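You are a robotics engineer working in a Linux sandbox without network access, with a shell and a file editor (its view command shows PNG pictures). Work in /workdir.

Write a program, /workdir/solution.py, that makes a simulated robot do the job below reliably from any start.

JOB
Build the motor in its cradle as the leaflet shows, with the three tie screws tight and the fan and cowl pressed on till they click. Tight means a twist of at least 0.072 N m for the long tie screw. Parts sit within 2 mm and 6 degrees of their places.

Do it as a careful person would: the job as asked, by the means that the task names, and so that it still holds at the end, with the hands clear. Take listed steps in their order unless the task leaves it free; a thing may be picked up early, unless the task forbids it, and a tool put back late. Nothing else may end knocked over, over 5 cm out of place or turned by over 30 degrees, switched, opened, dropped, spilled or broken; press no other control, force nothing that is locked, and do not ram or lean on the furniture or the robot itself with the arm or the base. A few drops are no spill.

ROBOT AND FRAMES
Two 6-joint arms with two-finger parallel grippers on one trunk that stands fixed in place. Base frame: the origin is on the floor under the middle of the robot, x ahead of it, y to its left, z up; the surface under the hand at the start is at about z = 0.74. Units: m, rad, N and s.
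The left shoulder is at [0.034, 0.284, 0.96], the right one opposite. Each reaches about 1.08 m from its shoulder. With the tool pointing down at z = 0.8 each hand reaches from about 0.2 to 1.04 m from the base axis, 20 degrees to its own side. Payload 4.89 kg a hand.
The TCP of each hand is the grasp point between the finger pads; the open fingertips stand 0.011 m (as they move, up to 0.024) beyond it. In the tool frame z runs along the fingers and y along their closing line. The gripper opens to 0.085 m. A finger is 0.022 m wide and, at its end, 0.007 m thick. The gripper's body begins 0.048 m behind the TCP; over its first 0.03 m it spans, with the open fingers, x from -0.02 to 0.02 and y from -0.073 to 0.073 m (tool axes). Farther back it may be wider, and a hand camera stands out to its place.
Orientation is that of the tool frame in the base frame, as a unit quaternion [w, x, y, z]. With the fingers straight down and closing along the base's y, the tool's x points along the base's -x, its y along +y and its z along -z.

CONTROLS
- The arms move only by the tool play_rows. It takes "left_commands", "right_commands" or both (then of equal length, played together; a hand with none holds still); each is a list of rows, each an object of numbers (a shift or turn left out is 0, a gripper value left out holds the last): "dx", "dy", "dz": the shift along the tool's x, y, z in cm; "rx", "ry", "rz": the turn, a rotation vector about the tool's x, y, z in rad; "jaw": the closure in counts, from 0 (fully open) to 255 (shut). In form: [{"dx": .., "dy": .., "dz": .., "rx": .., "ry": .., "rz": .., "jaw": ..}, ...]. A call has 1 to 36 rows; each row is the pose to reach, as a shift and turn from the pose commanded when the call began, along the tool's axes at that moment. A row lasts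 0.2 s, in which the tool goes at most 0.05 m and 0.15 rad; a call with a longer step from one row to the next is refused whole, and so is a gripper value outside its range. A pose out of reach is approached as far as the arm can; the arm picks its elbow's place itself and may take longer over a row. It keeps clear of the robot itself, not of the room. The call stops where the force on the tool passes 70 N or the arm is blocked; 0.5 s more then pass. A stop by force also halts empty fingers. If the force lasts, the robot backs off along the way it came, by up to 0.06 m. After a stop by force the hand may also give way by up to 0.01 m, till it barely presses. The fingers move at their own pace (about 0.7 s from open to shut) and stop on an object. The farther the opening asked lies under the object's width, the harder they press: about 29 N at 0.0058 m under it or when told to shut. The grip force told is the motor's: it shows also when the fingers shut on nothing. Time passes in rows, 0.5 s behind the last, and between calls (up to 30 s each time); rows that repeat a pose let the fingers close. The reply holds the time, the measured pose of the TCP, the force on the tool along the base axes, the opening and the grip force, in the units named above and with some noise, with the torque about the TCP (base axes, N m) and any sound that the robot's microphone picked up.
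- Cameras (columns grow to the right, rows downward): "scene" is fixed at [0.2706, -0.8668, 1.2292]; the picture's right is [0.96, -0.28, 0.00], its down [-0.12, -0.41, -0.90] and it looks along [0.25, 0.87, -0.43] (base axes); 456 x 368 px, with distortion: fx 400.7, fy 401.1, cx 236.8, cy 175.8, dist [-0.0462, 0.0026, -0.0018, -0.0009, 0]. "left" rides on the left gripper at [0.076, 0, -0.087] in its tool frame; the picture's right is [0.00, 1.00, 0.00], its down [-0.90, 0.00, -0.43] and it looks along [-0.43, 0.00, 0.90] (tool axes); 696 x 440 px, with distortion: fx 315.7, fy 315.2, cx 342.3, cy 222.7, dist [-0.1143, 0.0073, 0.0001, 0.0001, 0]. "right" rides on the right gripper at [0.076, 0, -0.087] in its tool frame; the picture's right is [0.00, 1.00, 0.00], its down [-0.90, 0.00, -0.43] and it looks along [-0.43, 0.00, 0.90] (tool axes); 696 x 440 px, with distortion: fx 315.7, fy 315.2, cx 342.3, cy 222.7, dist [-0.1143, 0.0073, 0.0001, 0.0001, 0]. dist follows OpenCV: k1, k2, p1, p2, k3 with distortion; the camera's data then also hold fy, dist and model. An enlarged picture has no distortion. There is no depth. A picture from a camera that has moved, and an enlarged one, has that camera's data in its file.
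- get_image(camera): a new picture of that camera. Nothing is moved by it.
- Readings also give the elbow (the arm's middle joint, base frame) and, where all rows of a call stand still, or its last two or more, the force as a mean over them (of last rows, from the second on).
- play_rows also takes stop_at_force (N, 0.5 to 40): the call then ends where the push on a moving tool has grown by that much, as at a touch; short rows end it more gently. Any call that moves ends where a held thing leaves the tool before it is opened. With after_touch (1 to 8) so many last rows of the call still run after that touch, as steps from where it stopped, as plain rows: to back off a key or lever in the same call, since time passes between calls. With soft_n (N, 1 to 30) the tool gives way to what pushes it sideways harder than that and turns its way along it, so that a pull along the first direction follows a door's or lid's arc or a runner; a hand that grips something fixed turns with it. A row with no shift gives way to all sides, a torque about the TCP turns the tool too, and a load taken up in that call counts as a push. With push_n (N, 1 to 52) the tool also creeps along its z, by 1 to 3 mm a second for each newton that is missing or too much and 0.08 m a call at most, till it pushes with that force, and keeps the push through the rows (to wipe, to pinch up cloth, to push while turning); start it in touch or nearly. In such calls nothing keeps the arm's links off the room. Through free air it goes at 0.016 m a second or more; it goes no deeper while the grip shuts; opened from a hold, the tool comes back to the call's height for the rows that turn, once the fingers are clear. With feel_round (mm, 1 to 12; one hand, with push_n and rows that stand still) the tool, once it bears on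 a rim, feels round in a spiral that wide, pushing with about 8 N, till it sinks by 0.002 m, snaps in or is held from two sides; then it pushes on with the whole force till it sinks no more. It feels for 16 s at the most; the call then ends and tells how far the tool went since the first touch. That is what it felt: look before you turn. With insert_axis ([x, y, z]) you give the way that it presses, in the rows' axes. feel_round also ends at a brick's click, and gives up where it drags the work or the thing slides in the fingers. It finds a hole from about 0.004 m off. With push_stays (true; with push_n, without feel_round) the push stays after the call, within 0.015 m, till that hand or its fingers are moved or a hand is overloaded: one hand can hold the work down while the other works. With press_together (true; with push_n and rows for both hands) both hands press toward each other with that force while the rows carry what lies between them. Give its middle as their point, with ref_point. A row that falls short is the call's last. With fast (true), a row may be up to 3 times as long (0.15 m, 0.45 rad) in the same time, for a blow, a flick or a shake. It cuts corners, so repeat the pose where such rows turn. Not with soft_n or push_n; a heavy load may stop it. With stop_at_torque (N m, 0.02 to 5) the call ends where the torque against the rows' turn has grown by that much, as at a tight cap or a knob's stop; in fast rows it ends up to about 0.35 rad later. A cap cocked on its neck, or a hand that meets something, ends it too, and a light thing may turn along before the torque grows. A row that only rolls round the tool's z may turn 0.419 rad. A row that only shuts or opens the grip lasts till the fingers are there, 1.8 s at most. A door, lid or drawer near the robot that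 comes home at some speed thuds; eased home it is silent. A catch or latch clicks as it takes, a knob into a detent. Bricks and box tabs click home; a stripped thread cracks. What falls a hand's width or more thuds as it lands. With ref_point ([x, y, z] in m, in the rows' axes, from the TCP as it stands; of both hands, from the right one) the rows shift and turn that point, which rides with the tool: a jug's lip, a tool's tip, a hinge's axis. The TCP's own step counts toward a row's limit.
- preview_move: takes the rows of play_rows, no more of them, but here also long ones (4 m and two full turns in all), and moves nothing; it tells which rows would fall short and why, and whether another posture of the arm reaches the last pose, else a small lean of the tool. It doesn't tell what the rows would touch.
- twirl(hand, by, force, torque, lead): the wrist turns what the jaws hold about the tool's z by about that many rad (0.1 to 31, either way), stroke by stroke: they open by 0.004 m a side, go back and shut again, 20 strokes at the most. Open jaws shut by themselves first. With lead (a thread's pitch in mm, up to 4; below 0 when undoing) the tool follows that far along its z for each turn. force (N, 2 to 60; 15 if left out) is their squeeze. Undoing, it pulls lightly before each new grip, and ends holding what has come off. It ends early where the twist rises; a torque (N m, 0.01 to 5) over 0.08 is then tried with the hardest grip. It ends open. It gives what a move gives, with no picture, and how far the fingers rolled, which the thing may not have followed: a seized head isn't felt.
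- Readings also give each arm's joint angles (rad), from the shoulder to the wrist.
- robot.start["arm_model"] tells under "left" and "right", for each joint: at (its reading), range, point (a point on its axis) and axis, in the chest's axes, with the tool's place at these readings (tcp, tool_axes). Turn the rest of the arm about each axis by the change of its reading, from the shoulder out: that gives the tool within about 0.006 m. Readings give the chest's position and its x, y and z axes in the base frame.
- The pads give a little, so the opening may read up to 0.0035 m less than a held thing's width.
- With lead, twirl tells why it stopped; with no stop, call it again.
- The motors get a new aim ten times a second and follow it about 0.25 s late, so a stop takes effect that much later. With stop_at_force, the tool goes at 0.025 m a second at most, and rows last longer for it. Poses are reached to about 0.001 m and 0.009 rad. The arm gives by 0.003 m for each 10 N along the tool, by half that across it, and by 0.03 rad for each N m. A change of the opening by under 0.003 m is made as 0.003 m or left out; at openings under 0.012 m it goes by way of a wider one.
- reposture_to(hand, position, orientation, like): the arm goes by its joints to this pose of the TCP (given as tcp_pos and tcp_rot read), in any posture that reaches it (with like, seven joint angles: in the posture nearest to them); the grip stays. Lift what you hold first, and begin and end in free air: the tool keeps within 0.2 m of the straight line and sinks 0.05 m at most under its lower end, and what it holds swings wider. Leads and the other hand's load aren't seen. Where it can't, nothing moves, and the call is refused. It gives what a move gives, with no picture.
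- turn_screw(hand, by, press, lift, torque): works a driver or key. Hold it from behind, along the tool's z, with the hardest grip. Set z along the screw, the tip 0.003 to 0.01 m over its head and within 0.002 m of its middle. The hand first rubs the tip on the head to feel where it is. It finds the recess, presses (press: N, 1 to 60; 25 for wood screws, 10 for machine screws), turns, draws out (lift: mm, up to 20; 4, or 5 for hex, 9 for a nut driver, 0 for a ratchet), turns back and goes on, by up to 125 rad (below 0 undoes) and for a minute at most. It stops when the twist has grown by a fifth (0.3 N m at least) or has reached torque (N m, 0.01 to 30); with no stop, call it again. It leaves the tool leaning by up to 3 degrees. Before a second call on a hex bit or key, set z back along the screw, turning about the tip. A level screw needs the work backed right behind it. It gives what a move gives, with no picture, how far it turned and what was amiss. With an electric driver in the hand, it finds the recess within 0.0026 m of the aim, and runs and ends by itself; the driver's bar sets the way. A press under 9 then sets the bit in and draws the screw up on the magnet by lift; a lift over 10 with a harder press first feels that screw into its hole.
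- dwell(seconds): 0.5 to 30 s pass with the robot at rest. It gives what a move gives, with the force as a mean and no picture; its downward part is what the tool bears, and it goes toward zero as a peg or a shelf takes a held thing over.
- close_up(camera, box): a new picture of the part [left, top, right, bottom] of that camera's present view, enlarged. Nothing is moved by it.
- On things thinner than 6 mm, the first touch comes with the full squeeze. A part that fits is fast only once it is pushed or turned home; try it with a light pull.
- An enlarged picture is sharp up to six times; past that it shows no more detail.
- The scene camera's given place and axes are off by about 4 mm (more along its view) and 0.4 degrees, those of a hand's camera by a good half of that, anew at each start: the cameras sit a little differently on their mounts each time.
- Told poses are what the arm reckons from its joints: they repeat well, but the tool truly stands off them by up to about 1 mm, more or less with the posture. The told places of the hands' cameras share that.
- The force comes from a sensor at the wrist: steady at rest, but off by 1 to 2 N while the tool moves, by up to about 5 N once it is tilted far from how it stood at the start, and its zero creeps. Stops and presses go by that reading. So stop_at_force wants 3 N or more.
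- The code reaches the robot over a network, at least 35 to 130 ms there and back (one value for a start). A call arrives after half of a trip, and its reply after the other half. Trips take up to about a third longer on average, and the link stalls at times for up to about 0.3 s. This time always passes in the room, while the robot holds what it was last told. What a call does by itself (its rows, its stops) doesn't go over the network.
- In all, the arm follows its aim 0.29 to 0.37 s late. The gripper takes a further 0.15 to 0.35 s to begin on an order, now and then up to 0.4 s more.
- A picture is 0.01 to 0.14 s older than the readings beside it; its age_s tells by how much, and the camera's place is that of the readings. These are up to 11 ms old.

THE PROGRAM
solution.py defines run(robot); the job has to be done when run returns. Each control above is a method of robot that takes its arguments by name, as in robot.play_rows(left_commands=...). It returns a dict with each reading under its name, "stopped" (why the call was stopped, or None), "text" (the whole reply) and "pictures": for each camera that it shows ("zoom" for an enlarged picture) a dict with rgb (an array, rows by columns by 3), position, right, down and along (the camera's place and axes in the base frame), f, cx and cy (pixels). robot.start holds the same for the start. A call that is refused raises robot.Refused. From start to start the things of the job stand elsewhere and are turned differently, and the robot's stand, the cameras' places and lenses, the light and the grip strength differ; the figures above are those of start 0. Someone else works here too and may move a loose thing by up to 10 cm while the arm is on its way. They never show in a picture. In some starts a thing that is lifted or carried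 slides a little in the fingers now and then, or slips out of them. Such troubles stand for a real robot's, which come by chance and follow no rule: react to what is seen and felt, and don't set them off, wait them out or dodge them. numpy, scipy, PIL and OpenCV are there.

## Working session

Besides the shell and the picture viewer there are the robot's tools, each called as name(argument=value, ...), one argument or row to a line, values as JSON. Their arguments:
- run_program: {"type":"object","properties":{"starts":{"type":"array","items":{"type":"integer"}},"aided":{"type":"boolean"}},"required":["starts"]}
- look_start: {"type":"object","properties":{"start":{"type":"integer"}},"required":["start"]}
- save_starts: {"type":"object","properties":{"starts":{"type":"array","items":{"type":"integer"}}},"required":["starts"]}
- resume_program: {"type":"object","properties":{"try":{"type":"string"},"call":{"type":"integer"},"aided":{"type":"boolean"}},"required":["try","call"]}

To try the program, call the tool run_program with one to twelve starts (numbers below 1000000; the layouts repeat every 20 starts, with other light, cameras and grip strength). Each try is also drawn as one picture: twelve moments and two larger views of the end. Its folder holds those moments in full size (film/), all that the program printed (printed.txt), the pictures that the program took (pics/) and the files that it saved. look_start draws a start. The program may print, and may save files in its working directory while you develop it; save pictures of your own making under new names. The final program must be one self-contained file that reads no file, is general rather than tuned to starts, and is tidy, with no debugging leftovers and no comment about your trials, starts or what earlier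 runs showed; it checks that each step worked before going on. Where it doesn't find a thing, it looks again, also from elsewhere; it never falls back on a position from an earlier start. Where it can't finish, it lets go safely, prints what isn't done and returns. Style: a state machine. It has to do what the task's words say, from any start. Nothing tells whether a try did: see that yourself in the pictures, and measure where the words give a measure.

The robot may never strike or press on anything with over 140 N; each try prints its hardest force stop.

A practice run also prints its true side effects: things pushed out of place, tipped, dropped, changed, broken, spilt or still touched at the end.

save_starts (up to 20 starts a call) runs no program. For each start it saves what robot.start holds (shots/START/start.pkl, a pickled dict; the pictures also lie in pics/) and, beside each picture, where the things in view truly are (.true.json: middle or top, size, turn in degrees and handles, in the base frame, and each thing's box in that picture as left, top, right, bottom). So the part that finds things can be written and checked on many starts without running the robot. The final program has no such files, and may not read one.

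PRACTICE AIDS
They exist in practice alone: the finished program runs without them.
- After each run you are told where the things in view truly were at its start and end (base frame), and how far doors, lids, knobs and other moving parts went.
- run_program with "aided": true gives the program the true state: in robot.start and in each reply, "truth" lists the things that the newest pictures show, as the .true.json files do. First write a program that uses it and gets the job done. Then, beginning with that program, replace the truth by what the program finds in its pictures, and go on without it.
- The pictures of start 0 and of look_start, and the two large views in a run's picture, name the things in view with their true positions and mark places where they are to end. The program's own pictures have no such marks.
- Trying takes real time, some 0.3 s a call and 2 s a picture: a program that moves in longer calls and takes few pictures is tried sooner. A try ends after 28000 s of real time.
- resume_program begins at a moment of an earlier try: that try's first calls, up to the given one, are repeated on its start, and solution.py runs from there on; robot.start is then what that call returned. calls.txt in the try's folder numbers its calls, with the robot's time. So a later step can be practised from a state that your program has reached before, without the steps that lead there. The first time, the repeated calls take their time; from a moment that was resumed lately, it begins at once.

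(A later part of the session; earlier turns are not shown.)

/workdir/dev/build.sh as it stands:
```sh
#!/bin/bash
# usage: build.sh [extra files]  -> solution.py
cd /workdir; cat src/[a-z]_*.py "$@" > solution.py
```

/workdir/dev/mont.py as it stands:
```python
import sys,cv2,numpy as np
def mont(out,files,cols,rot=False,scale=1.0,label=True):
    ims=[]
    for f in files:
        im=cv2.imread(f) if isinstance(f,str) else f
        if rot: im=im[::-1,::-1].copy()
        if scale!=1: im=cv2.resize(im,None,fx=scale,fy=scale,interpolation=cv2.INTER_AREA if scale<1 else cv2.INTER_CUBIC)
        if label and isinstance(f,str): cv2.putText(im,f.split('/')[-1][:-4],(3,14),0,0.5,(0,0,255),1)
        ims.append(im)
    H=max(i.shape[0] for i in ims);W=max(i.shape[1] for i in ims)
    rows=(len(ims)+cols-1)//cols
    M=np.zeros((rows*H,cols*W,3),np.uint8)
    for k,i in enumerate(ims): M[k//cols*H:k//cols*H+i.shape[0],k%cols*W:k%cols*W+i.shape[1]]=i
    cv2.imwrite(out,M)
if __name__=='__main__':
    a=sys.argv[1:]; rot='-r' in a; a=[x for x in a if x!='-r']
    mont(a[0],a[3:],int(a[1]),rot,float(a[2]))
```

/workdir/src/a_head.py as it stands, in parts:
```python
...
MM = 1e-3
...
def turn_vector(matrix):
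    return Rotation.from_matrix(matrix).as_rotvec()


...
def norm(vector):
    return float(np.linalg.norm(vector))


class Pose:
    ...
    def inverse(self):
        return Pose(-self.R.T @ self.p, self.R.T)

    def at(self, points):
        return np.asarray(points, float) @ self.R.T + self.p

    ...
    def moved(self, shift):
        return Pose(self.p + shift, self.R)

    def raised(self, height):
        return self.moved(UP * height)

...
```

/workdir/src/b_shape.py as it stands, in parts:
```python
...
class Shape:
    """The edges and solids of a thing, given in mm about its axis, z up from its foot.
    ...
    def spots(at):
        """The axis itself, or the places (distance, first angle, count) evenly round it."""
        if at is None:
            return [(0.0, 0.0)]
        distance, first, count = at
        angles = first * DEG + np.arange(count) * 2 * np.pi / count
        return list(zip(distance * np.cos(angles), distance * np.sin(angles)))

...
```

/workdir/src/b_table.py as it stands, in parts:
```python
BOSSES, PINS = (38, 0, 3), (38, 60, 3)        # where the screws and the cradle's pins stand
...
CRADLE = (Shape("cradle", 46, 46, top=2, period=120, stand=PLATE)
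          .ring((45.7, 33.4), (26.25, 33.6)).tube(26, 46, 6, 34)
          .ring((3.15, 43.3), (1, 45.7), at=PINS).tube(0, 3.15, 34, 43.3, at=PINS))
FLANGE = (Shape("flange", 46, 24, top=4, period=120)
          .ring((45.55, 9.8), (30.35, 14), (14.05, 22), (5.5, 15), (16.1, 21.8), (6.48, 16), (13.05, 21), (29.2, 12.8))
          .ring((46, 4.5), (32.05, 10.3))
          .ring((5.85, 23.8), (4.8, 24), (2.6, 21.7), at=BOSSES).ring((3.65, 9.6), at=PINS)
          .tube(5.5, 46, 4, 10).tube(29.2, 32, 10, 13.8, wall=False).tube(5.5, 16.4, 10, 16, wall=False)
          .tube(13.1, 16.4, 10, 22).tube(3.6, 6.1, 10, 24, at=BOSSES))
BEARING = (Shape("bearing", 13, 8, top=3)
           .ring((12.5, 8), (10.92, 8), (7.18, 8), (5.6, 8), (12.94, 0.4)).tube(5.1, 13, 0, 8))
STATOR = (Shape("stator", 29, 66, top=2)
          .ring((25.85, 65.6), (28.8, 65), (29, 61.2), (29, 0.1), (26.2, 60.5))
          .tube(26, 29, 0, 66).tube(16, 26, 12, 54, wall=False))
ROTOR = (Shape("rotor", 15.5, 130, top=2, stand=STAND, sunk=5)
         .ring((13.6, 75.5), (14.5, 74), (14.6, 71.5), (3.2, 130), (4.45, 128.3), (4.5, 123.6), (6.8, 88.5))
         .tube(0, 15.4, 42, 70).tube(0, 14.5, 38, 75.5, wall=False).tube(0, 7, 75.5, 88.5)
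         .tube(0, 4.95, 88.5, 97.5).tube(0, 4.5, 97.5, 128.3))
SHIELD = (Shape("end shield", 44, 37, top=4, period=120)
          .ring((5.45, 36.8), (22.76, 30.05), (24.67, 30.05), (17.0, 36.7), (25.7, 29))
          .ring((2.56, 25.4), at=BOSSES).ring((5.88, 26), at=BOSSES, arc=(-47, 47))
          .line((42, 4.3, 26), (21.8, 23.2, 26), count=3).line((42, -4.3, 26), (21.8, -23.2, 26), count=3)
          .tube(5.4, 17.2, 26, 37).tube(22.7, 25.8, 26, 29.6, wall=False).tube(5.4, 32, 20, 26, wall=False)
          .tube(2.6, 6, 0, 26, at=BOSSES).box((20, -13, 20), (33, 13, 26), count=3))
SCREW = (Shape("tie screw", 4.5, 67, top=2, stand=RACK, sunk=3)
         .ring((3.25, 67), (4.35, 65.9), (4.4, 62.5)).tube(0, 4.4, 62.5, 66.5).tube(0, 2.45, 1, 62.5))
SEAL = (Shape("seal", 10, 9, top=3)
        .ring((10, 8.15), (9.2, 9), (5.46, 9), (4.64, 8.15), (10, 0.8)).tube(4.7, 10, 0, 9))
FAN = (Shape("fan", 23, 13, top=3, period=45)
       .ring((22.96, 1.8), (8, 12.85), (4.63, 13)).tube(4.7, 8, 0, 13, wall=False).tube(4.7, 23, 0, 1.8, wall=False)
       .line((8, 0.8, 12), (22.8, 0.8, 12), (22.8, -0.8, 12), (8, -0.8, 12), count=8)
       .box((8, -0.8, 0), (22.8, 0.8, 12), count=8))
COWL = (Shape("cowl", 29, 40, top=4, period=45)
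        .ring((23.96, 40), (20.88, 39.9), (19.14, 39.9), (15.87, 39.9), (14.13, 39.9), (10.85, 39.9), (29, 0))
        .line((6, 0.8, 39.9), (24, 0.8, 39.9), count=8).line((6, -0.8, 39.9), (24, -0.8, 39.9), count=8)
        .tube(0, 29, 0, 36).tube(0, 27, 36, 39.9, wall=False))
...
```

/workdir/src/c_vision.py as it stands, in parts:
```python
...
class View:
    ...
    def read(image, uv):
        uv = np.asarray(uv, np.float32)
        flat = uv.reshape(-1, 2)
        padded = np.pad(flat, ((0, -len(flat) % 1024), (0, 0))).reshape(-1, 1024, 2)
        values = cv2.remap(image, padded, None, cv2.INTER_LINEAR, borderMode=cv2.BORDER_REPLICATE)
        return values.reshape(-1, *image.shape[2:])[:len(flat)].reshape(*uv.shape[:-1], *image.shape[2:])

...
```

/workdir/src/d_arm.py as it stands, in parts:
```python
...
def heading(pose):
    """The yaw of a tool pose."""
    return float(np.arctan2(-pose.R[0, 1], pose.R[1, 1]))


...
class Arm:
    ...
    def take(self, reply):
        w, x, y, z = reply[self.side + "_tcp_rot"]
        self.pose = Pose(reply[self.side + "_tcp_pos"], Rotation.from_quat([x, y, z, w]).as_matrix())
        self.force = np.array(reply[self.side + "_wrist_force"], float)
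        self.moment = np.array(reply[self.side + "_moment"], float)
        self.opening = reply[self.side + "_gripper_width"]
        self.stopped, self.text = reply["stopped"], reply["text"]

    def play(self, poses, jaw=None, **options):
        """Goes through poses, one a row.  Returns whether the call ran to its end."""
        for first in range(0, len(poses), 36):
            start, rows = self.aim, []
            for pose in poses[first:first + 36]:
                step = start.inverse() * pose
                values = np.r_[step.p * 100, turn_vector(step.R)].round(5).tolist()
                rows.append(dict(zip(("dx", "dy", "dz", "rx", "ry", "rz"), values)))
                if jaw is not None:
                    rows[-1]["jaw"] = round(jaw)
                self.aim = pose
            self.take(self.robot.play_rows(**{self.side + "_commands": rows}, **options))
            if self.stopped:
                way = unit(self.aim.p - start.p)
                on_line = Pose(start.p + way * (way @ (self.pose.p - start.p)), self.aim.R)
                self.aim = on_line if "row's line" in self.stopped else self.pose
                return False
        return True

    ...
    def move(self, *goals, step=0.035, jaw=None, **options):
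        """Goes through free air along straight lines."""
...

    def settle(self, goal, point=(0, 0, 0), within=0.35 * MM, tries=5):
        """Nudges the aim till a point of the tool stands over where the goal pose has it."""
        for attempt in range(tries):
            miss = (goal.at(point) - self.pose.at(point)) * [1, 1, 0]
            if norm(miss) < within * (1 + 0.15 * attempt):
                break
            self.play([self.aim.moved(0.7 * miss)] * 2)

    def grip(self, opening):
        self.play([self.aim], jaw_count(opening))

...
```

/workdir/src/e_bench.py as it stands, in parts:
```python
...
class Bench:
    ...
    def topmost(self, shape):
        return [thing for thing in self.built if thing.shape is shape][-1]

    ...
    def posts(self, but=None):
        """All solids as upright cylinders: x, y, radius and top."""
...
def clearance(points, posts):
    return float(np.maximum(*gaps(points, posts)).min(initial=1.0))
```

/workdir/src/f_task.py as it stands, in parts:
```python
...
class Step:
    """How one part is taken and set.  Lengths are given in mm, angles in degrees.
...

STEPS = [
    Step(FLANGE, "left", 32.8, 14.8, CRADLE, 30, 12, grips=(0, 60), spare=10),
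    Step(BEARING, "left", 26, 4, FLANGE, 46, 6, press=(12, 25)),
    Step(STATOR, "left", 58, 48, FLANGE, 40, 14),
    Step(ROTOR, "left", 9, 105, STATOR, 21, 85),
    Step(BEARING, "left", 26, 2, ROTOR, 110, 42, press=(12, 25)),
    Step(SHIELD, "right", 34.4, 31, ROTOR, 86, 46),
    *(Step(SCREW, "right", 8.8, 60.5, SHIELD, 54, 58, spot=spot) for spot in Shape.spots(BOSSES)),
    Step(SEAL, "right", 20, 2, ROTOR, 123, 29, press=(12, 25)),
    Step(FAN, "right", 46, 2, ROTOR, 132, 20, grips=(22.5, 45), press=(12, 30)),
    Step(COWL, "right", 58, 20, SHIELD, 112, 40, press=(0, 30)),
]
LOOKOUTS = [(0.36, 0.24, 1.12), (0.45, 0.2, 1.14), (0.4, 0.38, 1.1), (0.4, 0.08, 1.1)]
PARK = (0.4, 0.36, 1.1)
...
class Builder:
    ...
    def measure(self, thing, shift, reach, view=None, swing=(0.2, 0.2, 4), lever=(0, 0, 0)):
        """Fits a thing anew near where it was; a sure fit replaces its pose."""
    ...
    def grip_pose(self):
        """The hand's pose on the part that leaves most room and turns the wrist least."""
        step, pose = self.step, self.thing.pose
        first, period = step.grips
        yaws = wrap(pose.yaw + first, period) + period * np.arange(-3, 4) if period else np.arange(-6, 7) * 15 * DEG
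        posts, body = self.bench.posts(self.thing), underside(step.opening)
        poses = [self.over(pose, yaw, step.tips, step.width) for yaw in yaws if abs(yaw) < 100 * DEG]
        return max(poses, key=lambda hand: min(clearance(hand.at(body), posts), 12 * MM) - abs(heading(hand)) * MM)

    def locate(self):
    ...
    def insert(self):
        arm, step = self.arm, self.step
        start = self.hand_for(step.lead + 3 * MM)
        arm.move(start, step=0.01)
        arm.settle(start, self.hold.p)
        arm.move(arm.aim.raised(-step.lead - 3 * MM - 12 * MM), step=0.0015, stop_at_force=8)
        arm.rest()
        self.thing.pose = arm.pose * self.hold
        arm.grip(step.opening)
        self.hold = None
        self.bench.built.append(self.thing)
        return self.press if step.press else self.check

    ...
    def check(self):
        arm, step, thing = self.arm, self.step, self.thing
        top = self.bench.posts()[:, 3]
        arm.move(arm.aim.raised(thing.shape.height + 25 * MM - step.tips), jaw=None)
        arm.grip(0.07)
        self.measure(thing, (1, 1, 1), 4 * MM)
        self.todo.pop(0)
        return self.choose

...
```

```bash
cd /workdir; cut -c1-330 runs/011_start1/log.txt | sed -n '1,400p' | grep -v "^  #[0-9]* t[0-9]* . play_rows n[0-9]*  -> .*g0 $"
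```

```text
== survey flange  (call 0, t 0)
    [('bearing', '(304.7 274.5 0.7)', 0.68), ('bearing', '(290.8 334.3 0.1)', 0.66), ('fan', '(376.0 -249.2 1.0)', 0.64), ('cowl', '(310.5 -339.7 0.4)', 0.61), ('stator', '(530.4 168.1 0.6)', 0.58), ('flange', '(347.6 96.8 -1.1)', 0.56), ('cradle', '(454.2 22.6 -0.7)', 0.55), ('end shield', '(387.1 -77.4 -0.2)', 0.54), ('seal', 
== calibrate flange  (call 8, t 12)
   fit m001 cradle score 0.91 at (453.2 24.8 3.5) yaw -0.0 tilt (-0.1 0.1) moved [-1.02  2.16  4.17] dyaw 0.5 calibrate
   fit m002 cradle score 0.69 at (453.6 25.1 2.9) yaw 0.2 tilt (-0.1 -0.1) moved [-0.59  2.5   3.56] dyaw 0.6 calibrate
   fit m003 cradle score 0.76 at (454.5 24.4 3.9) yaw -0.0 tilt (-0.1 -0.1) moved [0.28 1.72 4.52] dyaw 0.5 calibrate
   fit m004 cradle score 0.43 at (454.1 25.2 1.5) yaw 0.1 tilt (0.1 -0.0) moved [-0.09  2.57  2.17] dyaw 0.5 calibrate
   fit m005 cradle score 0.81 at (454.8 24.7 3.6) yaw -0.0 tilt (0.1 -0.1) moved [0.6  2.1  4.24] dyaw 0.5 calibrate
   fit m006 cradle score 0.55 at (453.4 23.7 2.4) yaw 0.1 tilt (0.1 -0.1) moved [-0.85  1.09  3.03] dyaw 0.6 calibrate
   fit m007 cradle score 0.62 at (454.1 24.8 2.4) yaw -0.0 tilt (0.1 0.0) moved [-0.15  2.2   3.06] dyaw 0.5 calibrate
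   fit m008 cradle score 0.88 at (454.9 22.9 -0.5) yaw -0.2 tilt (-0.2 -0.1) moved [ 0.78 -2.16 -1.6 ] dyaw -0.3 calibrate
   fit m009 cradle score 0.80 at (454.8 22.5 -0.1) yaw -0.2 tilt (-0.2 -0.1) moved [ 0.61 -2.63 -1.17] dyaw -0.3 calibrate
   fit m010 cradle score 0.84 at (451.2 24.5 -0.4) yaw -0.2 tilt (0.0 0.2) moved [-2.97 -0.61 -1.52] dyaw -0.3 calibrate
   fit m011 cradle score 0.83 at (456.9 25.9 -0.4) yaw -0.2 tilt (0.1 -0.3) moved [ 2.7   0.78 -1.49] dyaw -0.3 calibrate
   fit m012 cradle score 0.82 at (451.6 26.9 -0.3) yaw -0.1 tilt (0.1 0.1) moved [-2.57  1.77 -1.35] dyaw -0.3 calibrate
   fit m013 cradle score 0.65 at (452.5 22.6 0.1) yaw -0.1 tilt (-0.2 0.2) moved [-1.65 -2.49 -1.  ] dyaw -0.3 calibrate
   fit m014 cradle score 0.64 at (454.3 22.2 0.4) yaw -0.2 tilt (0.0 -0.0) moved [ 0.09 -2.87 -0.71] dyaw -0.3 calibrate
    [('left', array([ 2.56,  0.25, -0.32]), array([ 2.81,  1.56, -3.34]), np.float64(0.7399487022783645)), ('right', array([-0.39, -0.39,  2.08]), array([-0.4 ,  2.72, -1.09]), np.float64(0.7410989258354894))]
== choose flange  (call 37, t 86)
== locate flange  (call 37, t 86)
   fit m015 flange score 0.71 at (347.0 99.3 -0.4) yaw 19.0 tilt (0.1 -0.0) moved [-0.62  2.48 -0.36] dyaw 0.6 measure
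   fit m016 flange score 0.68 at (347.2 99.1 -0.6) yaw 19.0 tilt (0.1 -0.1) moved [ 0.25 -0.2  -0.17] dyaw 0.0 measure
== grip flange  (call 41, t 91)
  #43 t94 l play_rows n6 {'stop_at_force': 6} -> (347.1 99.1 37.3) h18.9 lean(-0.0 0.1) F[0.3, 0.1, -0.1] M[-0.02, 0.02, 0.02] w42.5 g0 
  #44 t96 l play_rows n1  -> (347.1 99.1 37.4) h18.9 lean(-0.0 0.1) F[0.5, -0.1, 0.3] M[-0.04, 0.04, 0.01] w32.8 g41 
  #45 t97 l play_rows n3  -> (347.4 99.3 47.4) h18.9 lean(-0.0 0.1) F[-0.5, -0.6, -1.6] M[0.04, -0.09, -0.01] w32.8 g40 
    hold [-0.1  -0.   37.98] (-0.1 0.0)
== carry flange  (call 45, t 97)
  #46 t99 l play_rows n8  -> (454.3 25.2 100.0) h0.1 lean(0.3 -0.3) F[0.0, -1.0, -2.1] M[0.12, -0.01, 0.0] w32.8 g40 
   fit m017 flange score 0.64 at (454.2 25.0 62.2) yaw 0.2 tilt (-0.1 0.2) moved [-0.42  0.05  0.17] dyaw 0.0 check_hold
   fit m018 cradle score 0.60 at (454.4 25.0 0.1) yaw 0.1 tilt (-0.0 -0.1) moved [ 0.25 -0.26  0.15] dyaw 0.0 measure
    hold [ 0.31  0.05 37.81] (-0.2 -0.1)
== insert flange  (call 47, t 99)
  #48 t101 l play_rows n3  -> (455.0 25.3 82.6) h0.1 lean(0.2 -0.3) F[0.3, -0.8, -1.7] M[0.1, 0.05, 0.02] w32.8 g40 
  #49 t102 l play_rows n2  -> (455.1 25.3 82.8) h0.1 lean(0.3 -0.3) F[0.1, -0.8, -1.6] M[0.09, 0.04, 0.01] w32.8 g41 
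  #50 t103 l play_rows n2  -> (454.0 24.5 82.5) h0.1 lean(0.3 -0.3) F[0.3, -0.4, -1.5] M[0.05, 0.03, 0.01] w32.8 g42 
  #51 t104 l play_rows n2  -> (454.1 25.5 83.0) h0.1 lean(0.3 -0.3) F[0.3, -0.8, -1.4] M[0.09, 0.04, 0.01] w32.8 g41 
  #52 t105 l play_rows n2  -> (454.1 25.5 83.0) h0.1 lean(0.3 -0.3) F[0.3, -0.7, -1.2] M[0.07, 0.03, 0.01] w32.8 g42 
  #53 t106 l play_rows n2  -> (454.9 24.4 82.8) h0.1 lean(0.3 -0.3) F[0.3, -0.9, -1.5] M[0.11, 0.04, 0.01] w32.8 g41 
  #54 t108 l play_rows n20 {'stop_at_force': 8} -> (454.8 24.7 78.2) h0.2 lean(0.3 -0.3) F[0.0, 0.0, -1.5] M[0.06, 0.01, 0.01] w32.8 g41 stopped in row 7 (left hand): the force on the tool changed by as much as was asked; the commanded pose now lies on the row's line, as far along as the tool got
  #55 t110 l dwell n0 {'seconds': 0.5} -> (454.7 24.7 78.2) h0.2 lean(0.3 -0.2) F[0.0, 0.3, -0.9] M[0.09, 0.03, 0.02] w32.8 g41 
== check flange  (call 56, t 111)
   fit m019 flange score 0.28 at (451.5 25.3 37.8) yaw 0.1 tilt (-0.1 0.1) moved [-3.07  0.7  -2.58] dyaw -0.3 measure
== choose bearing  (call 59, t 113)
== locate bearing  (call 59, t 113)
   fit m020 bearing score 0.69 at (303.6 277.1 -0.1) yaw 0.0 tilt (0.0 -0.0) moved [-1.14  2.61 -0.06] dyaw 0.0 measure
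   fit m021 bearing score 0.78 at (303.7 277.0 -0.3) yaw 0.0 tilt (0.1 -0.0) moved [ 0.09 -0.15 -0.2 ] dyaw -0.0 measure
== grip bearing  (call 63, t 120)
  #65 t124 l play_rows n5 {'stop_at_force': 6} -> (303.8 276.8 27.8) h-30.0 lean(0.1 -0.1) F[0.1, -1.6, -0.1] M[0.21, 0.01, 0.01] w40.5 g0 
  #66 t125 l play_rows n1  -> (303.8 276.8 27.8) h-30.0 lean(0.1 -0.1) F[0.3, -1.3, 0.2] M[0.17, 0.04, 0.01] w26.0 g41 
  #67 t126 l play_rows n3  -> (303.8 276.9 37.3) h-30.0 lean(0.1 -0.1) F[-0.4, -0.6, -0.5] M[0.1, -0.06, -0.01] w26.0 g41 
    hold [ 0.28  0.01 28.11] (-0.2 -0.1)
== carry bearing  (call 67, t 126)
  #68 t130 l play_rows n13  -> (454.7 24.2 99.2) h-0.0 lean(-0.1 0.0) F[0.3, -1.6, 0.4] M[0.21, 0.05, 0.0] w26.0 g40 
   fit m022 bearing score 0.73 at (454.5 24.0 71.1) yaw 30.0 tilt (0.4 -0.1) moved [ 0.09 -0.25 -0.01] dyaw 0.0 check_hold
   fit m023 flange score 0.18 at (451.8 23.7 40.3) yaw 0.3 tilt (-0.1 0.1) moved [-2.84 -0.85 -0.14] dyaw -0.1 measure
    hold [ 0.19 -0.24 28.12] (-0.3 -0.1)
== insert bearing  (call 69, t 130)
  #70 t132 l play_rows n3  -> (454.6 25.1 82.5) h-0.0 lean(0.5 -0.1) F[-0.3, -1.3, 0.3] M[0.17, -0.06, 0.02] w26.0 g41 
  #71 t134 l play_rows n16 {'stop_at_force': 8} -> (454.8 24.9 77.2) h-0.0 lean(0.5 -0.1) F[-0.1, -0.8, 0.8] M[0.13, 0.02, 0.01] w26.0 g41 stopped in row 7 (left hand): the force on the tool changed by as much as was asked; the commanded pose now lies on the row's line, as far along as the tool got
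  #72 t135 l dwell n0 {'seconds': 0.5} -> (454.8 25.0 77.2) h-0.0 lean(0.5 -0.1) F[-0.5, -1.0, 0.9] M[0.15, -0.03, 0.01] w26.0 g41 
== press bearing  (call 73, t 136)
  #76 t143 l play_rows n21 {'stop_at_force': 25} -> (455.6 24.7 79.5) h-0.0 lean(-0.1 0.0) F[0.5, -0.7, 1.4] M[0.05, -0.04, 0.01] w11.7 g0 stopped in row 18 (left hand): the force on the tool changed by as much as was asked; the commanded pose now lies on the row's line, as far along as the tool got
  #77 t144 l dwell n0 {'seconds': 0.5} -> (455.5 24.7 79.5) h-0.0 lean(-0.1 0.0) F[-0.2, -0.8, 0.7] M[0.11, -0.03, 0.0] w11.7 g0 
== check bearing  (call 77, t 144)
   fit m024 bearing score 0.82 at (454.2 25.2 47.0) yaw 30.0 tilt (-0.2 0.0) moved [-0.64  0.53 -0.46] dyaw -0.0 measure
== choose stator  (call 80, t 147)
== locate stator  (call 80, t 147)
   fit m025 stator score 0.71 at (528.9 171.5 -0.1) yaw 1.4 tilt (-0.4 -0.2) moved [-1.53  3.41 -0.03] dyaw 1.0 measure
   fit m026 stator score 0.67 at (529.0 171.7 -0.2) yaw 1.6 tilt (-0.3 -0.2) moved [ 0.1   0.18 -0.12] dyaw 0.1 measure
== grip stator  (call 84, t 152)
  #86 t155 l play_rows n8 {'stop_at_force': 6} -> (529.3 171.5 66.7) h-0.0 lean(-0.1 0.0) F[-0.6, -0.8, 0.4] M[0.11, -0.1, 0.0] w72.8 g0 
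  #87 t157 l play_rows n1  -> (529.4 171.5 66.8) h-0.0 lean(-0.1 0.0) F[-0.1, -1.1, 0.3] M[0.13, -0.1, -0.02] w57.6 g41 
  #88 t159 l play_rows n3  -> (528.9 171.6 76.8) h-0.0 lean(-0.1 0.0) F[0.2, -1.0, -4.9] M[0.13, 0.01, 0.0] w57.6 g41 
    hold [ 0.25  0.18 67.01] (0.4 -0.2)
== carry stator  (call 88, t 159)
  #89 t161 l play_rows n9  -> (455.1 24.3 140.2) h-0.0 lean(-0.1 0.0) F[-0.1, -0.4, -4.0] M[0.04, -0.01, 0.0] w57.6 g41 
   fit m027 stator score 0.68 at (454.7 24.3 73.3) yaw 1.5 tilt (-0.0 -0.1) moved [-0.06 -0.17  0.08] dyaw -0.0 check_hold
   fit m028 flange score 0.34 at (451.5 23.4 40.2) yaw -0.0 tilt (-0.1 0.2) moved [-3.09 -1.16 -0.22] dyaw -0.4 measure
    hold [ 0.32  0.02 66.92] (0.1 -0.1)
== insert stator  (call 90, t 161)
  #91 t163 l play_rows n3  -> (455.3 24.6 124.0) h-0.0 lean(-0.1 0.0) F[0.0, -0.2, -4.1] M[0.0, 0.01, 0.01] w57.6 g41 
  #92 t166 l play_rows n21 {'stop_at_force': 8} -> (455.3 24.7 108.0) h-0.0 lean(-0.1 0.0) F[0.3, -1.3, -2.3] M[0.14, 0.02, 0.0] w57.6 g41 stopped in row 14 (left hand): the force on the tool changed by as much as was asked; the commanded pose now lies on the row's line, as far along as the tool got
  #93 t168 l dwell n0 {'seconds': 0.5} -> (455.2 24.7 108.0) h-0.0 lean(-0.1 0.0) F[0.5, -1.2, -2.3] M[0.13, 0.05, 0.01] w57.6 g41 
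== check stator  (call 94, t 169)
   fit m029 stator score 0.66 at (454.6 24.7 40.9) yaw 1.5 tilt (-0.0 -0.2) moved [-0.15 -0.02 -0.13] dyaw -0.0 measure
== choose rotor  (call 97, t 172)
== locate rotor  (call 97, t 172)
   fit m030 rotor score 0.59 at (494.1 315.3 5.1) yaw 0.1 tilt (-0.1 -0.1) moved [-0.88  3.76  0.11] dyaw 0.1 measure
   fit m031 rotor score 0.62 at (493.9 315.1 5.1) yaw 0.1 tilt (-0.0 -0.1) moved [-0.12 -0.24  0.07] dyaw 0.1 measure
== grip rotor  (call 101, t 177)
  #103 t181 l play_rows n9 {'stop_at_force': 6} -> (494.1 315.3 133.7) h-0.0 lean(0.1 -0.1) F[-0.7, -0.8, 0.4] M[0.1, -0.1, 0.01] w23.1 g0 
  #104 t182 l play_rows n1  -> (494.1 315.3 133.8) h-0.0 lean(0.1 -0.1) F[-0.3, -0.6, 0.2] M[0.04, -0.04, 0.0] w8.8 g41 
  #105 t184 l play_rows n7  -> (493.9 315.1 185.9) h-0.0 lean(0.1 -0.1) F[0.0, -0.1, -2.0] M[-0.01, -0.01, 0.0] w8.8 g41 
    hold [  0.42   0.4  128.66] (-0.1 -0.2)
== carry rotor  (call 105, t 184)
  #106 t188 l play_rows n13  -> (454.7 24.2 254.2) h-0.0 lean(0.1 -0.1) F[0.5, -0.2, -2.6] M[0.02, 0.08, 0.01] w8.8 g41 
   fit m032 rotor score 0.58 at (454.9 24.5 125.4) yaw 0.1 tilt (-0.3 -0.0) moved [ 0.38  0.16 -0.12] dyaw -0.1 check_hold
   fit m033 stator score 0.69 at (454.7 25.4 40.7) yaw 1.5 tilt (-0.1 -0.1) moved [ 0.09  0.69 -0.22] dyaw -0.0 measure
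    hold [  0.04   0.57 128.79] (0.2 -0.1)
== insert rotor  (call 107, t 188)
  #108 t189 l play_rows n3  -> (455.2 25.4 237.3) h-0.0 lean(-0.5 0.0) F[-0.2, -0.5, -1.2] M[0.05, -0.02, 0.0] w8.8 g41 
  #109 t190 l play_rows n2  -> (456.2 24.1 237.4) h-0.0 lean(-0.5 0.0) F[0.5, -0.7, -2.1] M[0.08, 0.08, 0.0] w8.8 g41 
  #110 t192 l play_rows n2  -> (456.2 24.1 237.4) h-0.0 lean(-0.5 0.0) F[0.3, -0.8, -2.0] M[0.09, 0.05, 0.01] w8.8 g41 
  #111 t193 l play_rows n2  -> (455.3 25.3 236.9) h-0.0 lean(-0.5 0.0) F[-0.1, -1.1, -1.8] M[0.13, -0.02, -0.02] w8.8 g41 
  #112 t194 l play_rows n2  -> (455.1 24.6 237.0) h-0.0 lean(-0.5 0.0) F[0.0, -1.1, -2.1] M[0.13, -0.01, 0.0] w8.8 g41 
  #113 t195 l play_rows n2  -> (456.0 24.3 237.5) h-0.0 lean(-0.5 0.0) F[0.1, -0.5, -2.3] M[0.04, 0.01, 0.0] w8.8 g41 
  #114 t203 l play_rows n36 {'stop_at_force': 8} -> (455.9 24.7 183.5) h-0.0 lean(-0.5 0.0) F[0.5, -0.8, -2.1] M[0.1, 0.07, 0.01] w8.8 g40 
  #115 t210 l play_rows n32 {'stop_at_force': 8} -> (455.6 24.7 144.1) h-0.0 lean(-0.5 0.0) F[-0.2, -1.3, -1.8] M[0.16, -0.02, -0.02] w8.8 g41 stopped in row 30 (left hand): the force on the tool changed by as much as was asked; the commanded pose now lies on the row's line, as far along as the tool got
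  #116 t211 l dwell n0 {'seconds': 0.5} -> (455.6 24.7 144.4) h-0.0 lean(-0.5 0.0) F[-0.2, -0.9, -1.9] M[0.13, -0.01, -0.02] w8.8 g41 
== check rotor  (call 117, t 212)
   fit m034 rotor score 0.62 at (454.0 25.0 15.4) yaw 0.0 tilt (0.1 -0.1) moved [-0.5  -0.29 -0.17] dyaw -0.1 measure
== choose bearing  (call 120, t 215)
== locate bearing  (call 120, t 215)
   fit m035 bearing score 0.70 at (289.8 336.3 -0.1) yaw 0.0 tilt (0.0 -0.0) moved [-0.99  1.98 -0.07] dyaw 0.0 measure
  #123 t222 l play_rows n5  -> (290.0 336.2 89.9) h-0.0 lean(-0.1 0.0) F[-0.2, -0.8, 0.4] M[0.09, -0.03, -0.02] w40.0 g0 left hand out of reach, approached as far as the arm can: row 3 (row 3: the arm would meet the robot's body; short by 0.012 m and 0.0 rad)
   fit m036 bearing score 0.79 at (289.5 336.0 -0.2) yaw 0.0 tilt (0.1 -0.1) moved [-0.29 -0.25 -0.04] dyaw 0.0 measure
== grip bearing  (call 124, t 222)
  #126 t224 l play_rows n6 {'stop_at_force': 6} -> (289.7 336.2 89.8) h-0.0 lean(-0.1 0.0) F[-0.2, -0.6, 0.7] M[0.06, -0.03, -0.02] w40.0 g0 left hand out of reach, approached as far as the arm can: row 1 (row 1: the arm would meet the robot's body; short by 0.004 m and 0.0 rad)
  #127 t226 l play_rows n1  -> (289.8 336.2 89.8) h-0.0 lean(-0.1 0.0) F[-0.3, -0.6, 0.6] M[0.06, -0.04, -0.02] w0.0 g33 
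Traceback (most recent call last):
  File "solution.py", line 1111, in run
    b.run()
    ~~~~~^^
  File "solution.py", line 805, in run
    state = state()
  File "solution.py", line 1081, in g
    r = f(self, *a, **k)
  File "solution.py", line 934, in grip
    raise Trouble("missed the " + thing.shape.name)
<run_path>.Trouble: missed the bearing
```

View /workdir/runs/011_start1/film.png

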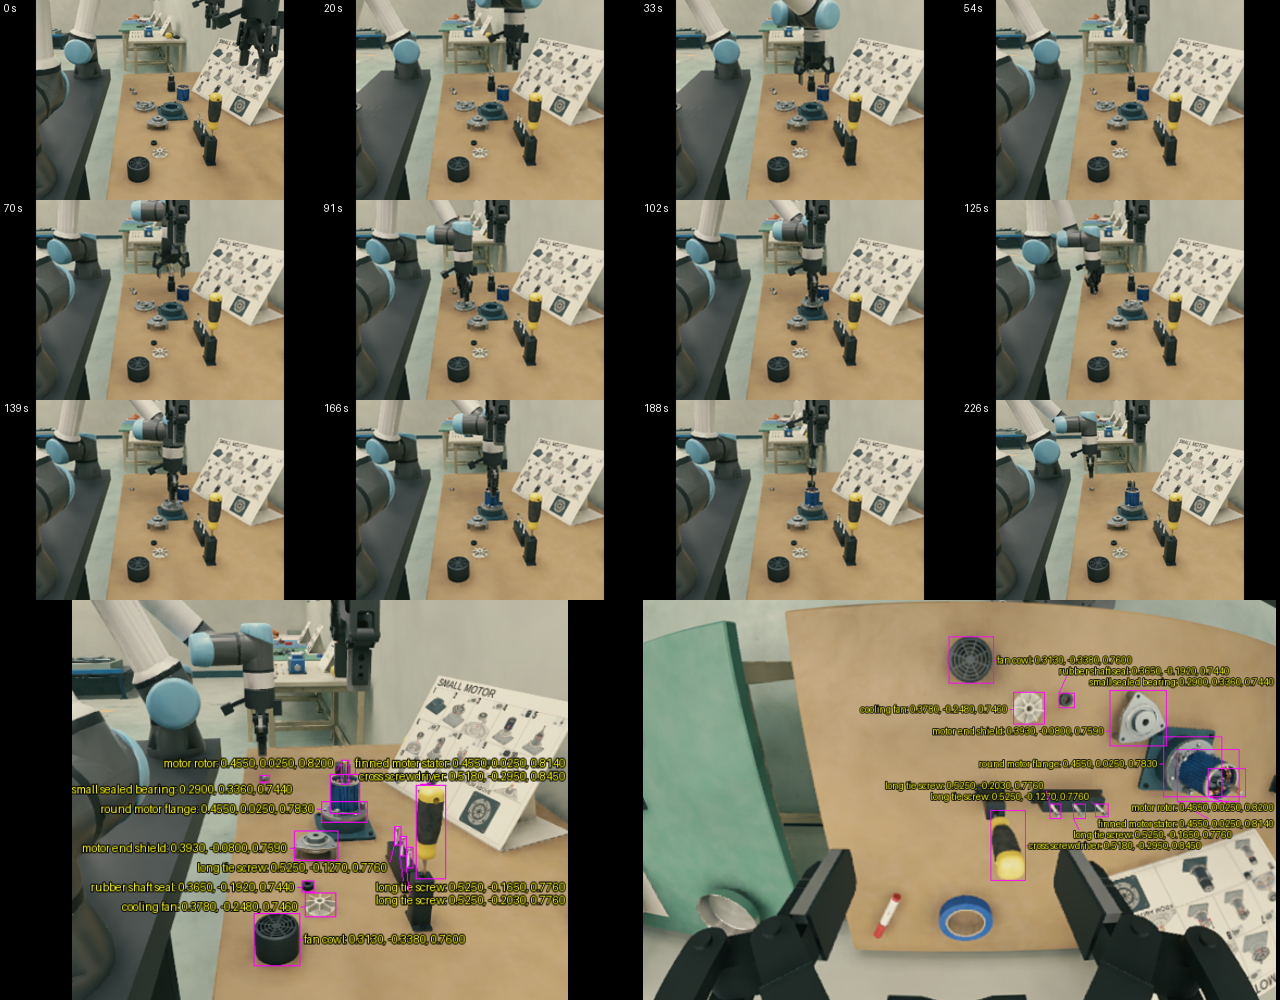

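```bash
cd /workdir && python3 dev/mont.py v/a.png 3 0.85 runs/011_start1/m0{04,17,18,19,22,24,27,32,34}*.jpg; grep -m1 -A1 "== survey" runs/011_start1/log.txt | tail -1
```

```text
  #1 t4 l play_rows n14  -> (360.3 239.4 379.7) h-0.0 lean(0.0 0.0) F[0.3, -0.2, -0.1] M[0.01, 0.05, 0.0] w85.1 g0 
```

View /workdir/v/a.png

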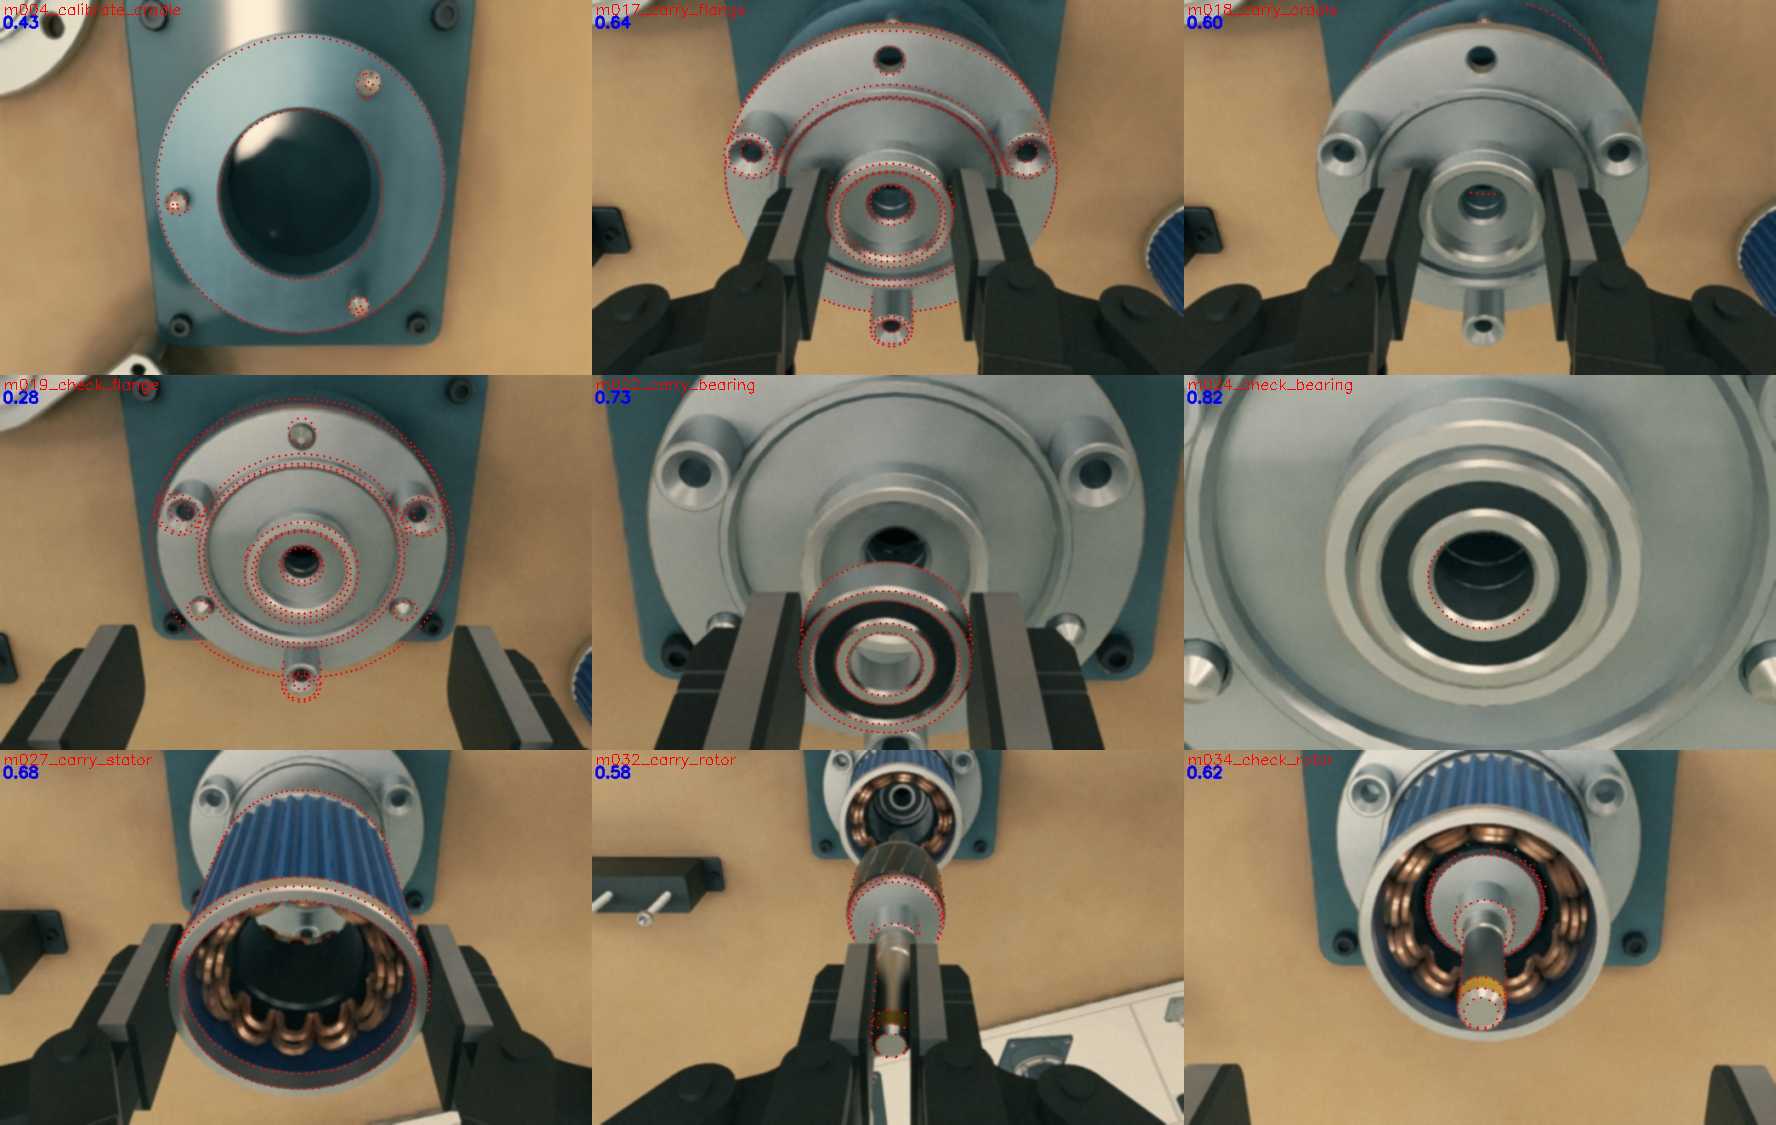

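```bash
cd /workdir && python3 - <<'EOF'
s=open('src/f_task.py').read()
i=s.index('STEPS = ['); j=s.index('LOOKOUTS')
s=s[:i]+'''STEPS = [
    Step(FLANGE, "left", 32.8, 14.8, CRADLE, 31, 11, grips=(0, 60), spare=10),
    Step(BEARING, "left", 26, 4, FLANGE, 47, 6, press=(12, 25)),
    Step(STATOR, "left", 58, 48, FLANGE, 41, 14),
    Step(ROTOR, "left", 9, 105, STATOR, 15.3, 92),
    Step(BEARING, "left", 26, 2, ROTOR, 103.8, 42, press=(12, 25)),
    Step(SHIELD, "right", 34.4, 31, ROTOR, 87, 39),
    *(Step(SCREW, "right", 8.8, 60.5, SHIELD, 52.5, 61, spot=spot) for spot in Shape.spots(BOSSES)),
    Step(SEAL, "right", 20, 2, ROTOR, 124, 22, press=(12, 25)),
    Step(FAN, "right", 46, 2, ROTOR, 133, 13, grips=(22.5, 45), press=(12, 30)),
    Step(COWL, "right", 58, 20, SHIELD, 113, 34, press=(0, 30)),
]
'''+s[j:]
s=s.replace('''        return max(poses, key=lambda hand: min(clearance(hand.at(body), posts), 12 * MM) - abs(heading(hand)) * MM)
''','''        poses.sort(key=lambda hand: abs(heading(hand)) * MM - min(clearance(hand.at(body), posts), 12 * MM))
        return next(hand for hand in poses if self.arm.reaches(hand.raised(0.1), hand))
''')
s=s.replace("step=0.0015, stop_at_force=8)","step=0.0015, stop_at_force=18)")
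s=s.replace('''        arm.grip(0.07)
''','''        arm.grip(0.07)
        thing.pose.p[2] = arm.table + step.seat
''').replace("self.measure(thing, (1, 1, 1), 4 * MM)","self.measure(thing, (2, 2, 2), 6 * MM)").replace("        top = self.bench.posts()[:, 3]\n","")
s=s.replace("arm.move(arm.aim.raised(thing.shape.height + 25 * MM - step.tips), jaw=None)","arm.move(arm.aim.raised(max(thing.shape.height, step.lead) + 25 * MM - step.tips), jaw=None)")
open('src/f_task.py','w').write(s)
s=open('src/d_arm.py').read()
s=s.replace('''            start, rows = self.aim, []
            for pose in poses[first:first + 36]:
                step = start.inverse() * pose
                values = np.r_[step.p * 100, turn_vector(step.R)].round(5).tolist()
                rows.append(dict(zip(("dx", "dy", "dz", "rx", "ry", "rz"), values)))
                if jaw is not None:
                    rows[-1]["jaw"] = round(jaw)
                self.aim = pose
            self.take(self.robot.play_rows(**{self.side + "_commands": rows}, **options))
''','''            start, batch = self.aim, poses[first:first + 36]
            self.take(self.robot.play_rows(**self.commands(batch, jaw), **options))
            self.aim = batch[-1]
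''')
s=s.replace('''    def play(self''','''    def commands(self, poses, jaw=None):
        rows = []
        for pose in poses:
            step = self.aim.inverse() * pose
            values = np.r_[step.p * 100, turn_vector(step.R)].round(5).tolist()
            rows.append(dict(zip(("dx", "dy", "dz", "rx", "ry", "rz"), values)))
            if jaw is not None:
                rows[-1]["jaw"] = round(jaw)
        return {self.side + "_commands": rows}

    def reaches(self, *poses):
        return "short" not in self.robot.preview_move(**self.commands(poses))["text"].split("time_s")[0]

    def play(self''')
i=s.index('    def settle'); j=s.index('    def grip')
s=s[:i]+'''    def settle(self, goal, point=(0, 0, 0)):
        """Nudges the aim till a point of the tool stands over where the goal pose has it."""
        for _ in range(2):
            miss = (goal.at(point) - self.pose.at(point)) * [1, 1, 0]
            if norm(miss) > 0.75 * MM:
                self.play([self.aim.moved(0.7 * miss)] * 2)

'''+s[j:]
open('src/d_arm.py','w').write(s)
EOF
ls runs/011_start1/s*.pkl | tail -4; sed -n '118,122p' runs/011_start1/calls.txt
cat > dev/cfg.py <<'EOF'
RESUME = '/workdir/runs/011_start1/s120_locate.pkl'
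def HOOK(b):
    b.bench.topmost(FLANGE).pose.p[2]=0.771
def STOP(b, name): return name == 'choose' and len(b.todo) <= 3
EOF
dev/build.sh dev/log.py dev/cfg.py
```

```text
runs/011_start1/s105_carry.pkl
runs/011_start1/s107_insert.pkl
runs/011_start1/s120_choose.pkl
runs/011_start1/s120_locate.pkl
118 213.4 s play_rows
119 215.1 s play_rows
120 215.2 s close_up
121 220.0 s play_rows
122 220.1 s close_up
```

resume_program(
  try="011_start1",
  call=120,
  aided=true,
)

```text
start 1: the program ran to its end; ended at 217 s after 13 calls; force stops 0; side effects: none; picture: runs/012_start1/film.png
truly, at the start (base frame, m): round motor flange middle [0.348, 0.099, 0.752], turned -71.0 degrees; small sealed bearing middle [0.305, 0.277, 0.744], turned -58.0 degrees; small sealed bearing middle [0.29, 0.336, 0.744], turned -80.0 degrees; finned motor stator middle [0.529, 0.172, 0.773], turned -95.0 degrees; motor rotor middle [0.495, 0.315, 0.81], turned -90.0 degrees; motor end shield middle [0.393, -0.08, 0.759], turned -129.0 degrees; rubber shaft seal middle [0.365, -0.192, 0.744], turned -101.0 degrees; long tie screw middle [0.525, -0.127, 0.776], turned -90.0 degrees; long tie screw middle [0.525, -0.165, 0.776], turned -90.0 degrees; long tie screw middle [0.525, -0.203, 0.776], turned -90.0 degrees; cooling fan middle [0.378, -0.248, 0.746], turned -97.0 degrees; fan cowl middle [0.313, -0.338, 0.76], turned -63.0 degrees; cross screwdriver middle [0.518, -0.295, 0.845], turned 102.0 degrees; leaflet middle [0.754, 0.113, 0.873], turned -72.0 degrees; ear defenders middle [0.805, 0.475, 0.781], turned -75.0 degrees; masking tape middle [0.805, -0.335, 0.752], turned -84.0 degrees
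truly, at the end (base frame, m): round motor flange middle [0.455, 0.025, 0.783], turned -90.0 degrees; small sealed bearing middle [0.29, 0.336, 0.744], turned -80.0 degrees; finned motor stator middle [0.455, 0.025, 0.814], turned -95.0 degrees; motor rotor middle [0.455, 0.025, 0.82], turned -90.0 degrees; motor end shield middle [0.393, -0.08, 0.759], turned -129.0 degrees; rubber shaft seal middle [0.365, -0.192, 0.744], turned -101.0 degrees; long tie screw middle [0.525, -0.127, 0.776], turned -90.0 degrees; long tie screw middle [0.525, -0.165, 0.776], turned -90.0 degrees; long tie screw middle [0.525, -0.203, 0.776], turned -90.0 degrees; cooling fan middle [0.378, -0.248, 0.746], turned -97.0 degrees; fan cowl middle [0.313, -0.338, 0.76], turned -63.0 degrees; cross screwdriver middle [0.518, -0.295, 0.845], turned 102.0 degrees; leaflet middle [0.754, 0.113, 0.873], turned -72.0 degrees
Traceback (most recent call last):
  File "solution.py", line 1118, in run
    b.run()
    ~~~~~^^
  File "solution.py", line 811, in run
    state = state()
  File "solution.py", line 1088, in g
    r = f(self, *a, **k)
  File "solution.py", line 925, in locate
    self.travel(self.grip_pose().raised(high - step.tips), step.opening)
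                ~~~~~~~~~~~~~~^^
  File "solution.py", line 920, in grip_pose
    return next(hand for hand in poses if self.arm.reaches(hand.raised(0.1), hand))
StopIteration

calls 133 t 0 todo ['bearing', 'end shield', 'tie screw', 'tie screw', 'tie screw', 'seal', 'fan', 'cowl']
```

```bash
cd /workdir && cat runs/012_start1/log.txt | head -30; tail -4 runs/012_start1/calls.txt
```

```text
== locate bearing  (call 120, t 0)
  preview left hand would fall short: row 2 (row 2: the arm would meet the robot's body; short by 0.061 m and 0.0 rad; no clear posture reaches the last pose from here; it does with the tool turned by [-0.262, 0.0, 0.0] rad about the base axes)
  preview left hand would fall short: row 2 (row 2: the arm would meet the robot's body; short by 0.061 m and 0.0 rad; no clear posture reaches the last pose from here; it does with the tool turned by [-0.122, 0.227, 0.0] rad about the base axes)
  preview left hand would fall short: row 2 (row 2: the arm would meet the robot's body; short by 0.061 m and 0.0 rad; no clear posture reaches the last pose from here; it does with the tool turned by [-0.244, -0.07, 0.0] rad about the base axes)
  preview left hand would fall short: row 2 (row 2: the arm would meet the robot's body; short by 0.061 m and 0.0 rad; no clear posture reaches the last pose from here; it does with the tool turned by [-0.07, 0.244, 0.0] rad about the base axes)
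  preview left hand would fall short: row 2 (row 2: the arm would meet the robot's body; short by 0.061 m and 0.0 rad; no clear posture reaches the last pose from here; it does with the tool turned by [-0.122, 0.227, 0.0] rad about the base axes)
  preview left hand would fall short: row 2 (row 2: the arm would meet the robot's body; short by 0.061 m and 0.0 rad; no clear posture reaches the last pose from here; it does with the tool turned by [-0.192, 0.192, 0.0] rad about the base axes)
  preview left hand would fall short: row 2 (row 2: the arm would meet the robot's body; short by 0.061 m and 0.0 rad; no clear posture reaches the last pose from here; it does with the tool turned by [-0.192, -0.192, 0.0] rad about the base axes)
  preview left hand would fall short: row 2 (row 2: the arm would meet the robot's body; short by 0.061 m and 0.0 rad; no clear posture reaches the last pose from here; it does with the tool turned by [-0.122, 0.227, 0.0] rad about the base axes)
  preview left hand would fall short: row 2 (row 2: the arm would meet the robot's body; short by 0.061 m and 0.0 rad; no clear posture reaches the last pose from here; it does with the tool turned by [-0.14, -0.227, 0.0] rad about the base axes)
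  preview left hand would fall short: row 2 (row 2: the arm would meet the robot's body; short by 0.061 m and 0.0 rad; no clear posture reaches the last pose from here; it does with the tool turned by [-0.07, 0.244, 0.0] rad about the base axes)
  preview left hand would fall short: row 2 (row 2: the arm would meet the robot's body; short by 0.061 m and 0.0 rad; no clear posture reaches the last pose from here; it does with the tool turned by [-0.227, -0.122, 0.0] rad about the base axes)
  preview left hand would fall short: row 2 (row 2: the arm would meet the robot's body; short by 0.061 m and 0.0 rad; no clear posture reaches the last pose from here; it does with the tool turned by [0.0, 0.262, 0.0] rad about the base axes)
  preview left hand would fall short: row 2 (row 2: the arm would meet the robot's body; short by 0.061 m and 0.0 rad; no clear posture reaches the last pose from here; it does with the tool turned by [0.0, -0.262, 0.0] rad about the base axes)
Traceback (most recent call last):
  File "solution.py", line 1118, in run
    b.run()
    ~~~~~^^
  File "solution.py", line 811, in run
    state = state()
  File "solution.py", line 1088, in g
    r = f(self, *a, **k)
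  File "solution.py", line 925, in locate
    self.travel(self.grip_pose().raised(high - step.tips), step.opening)
                ~~~~~~~~~~~~~~^^
  File "solution.py", line 920, in grip_pose
    return next(hand for hand in poses if self.arm.reaches(hand.raised(0.1), hand))
StopIteration

130 216.5 s preview_move
131 216.6 s preview_move
132 216.8 s preview_move
133 216.9 s preview_move
```

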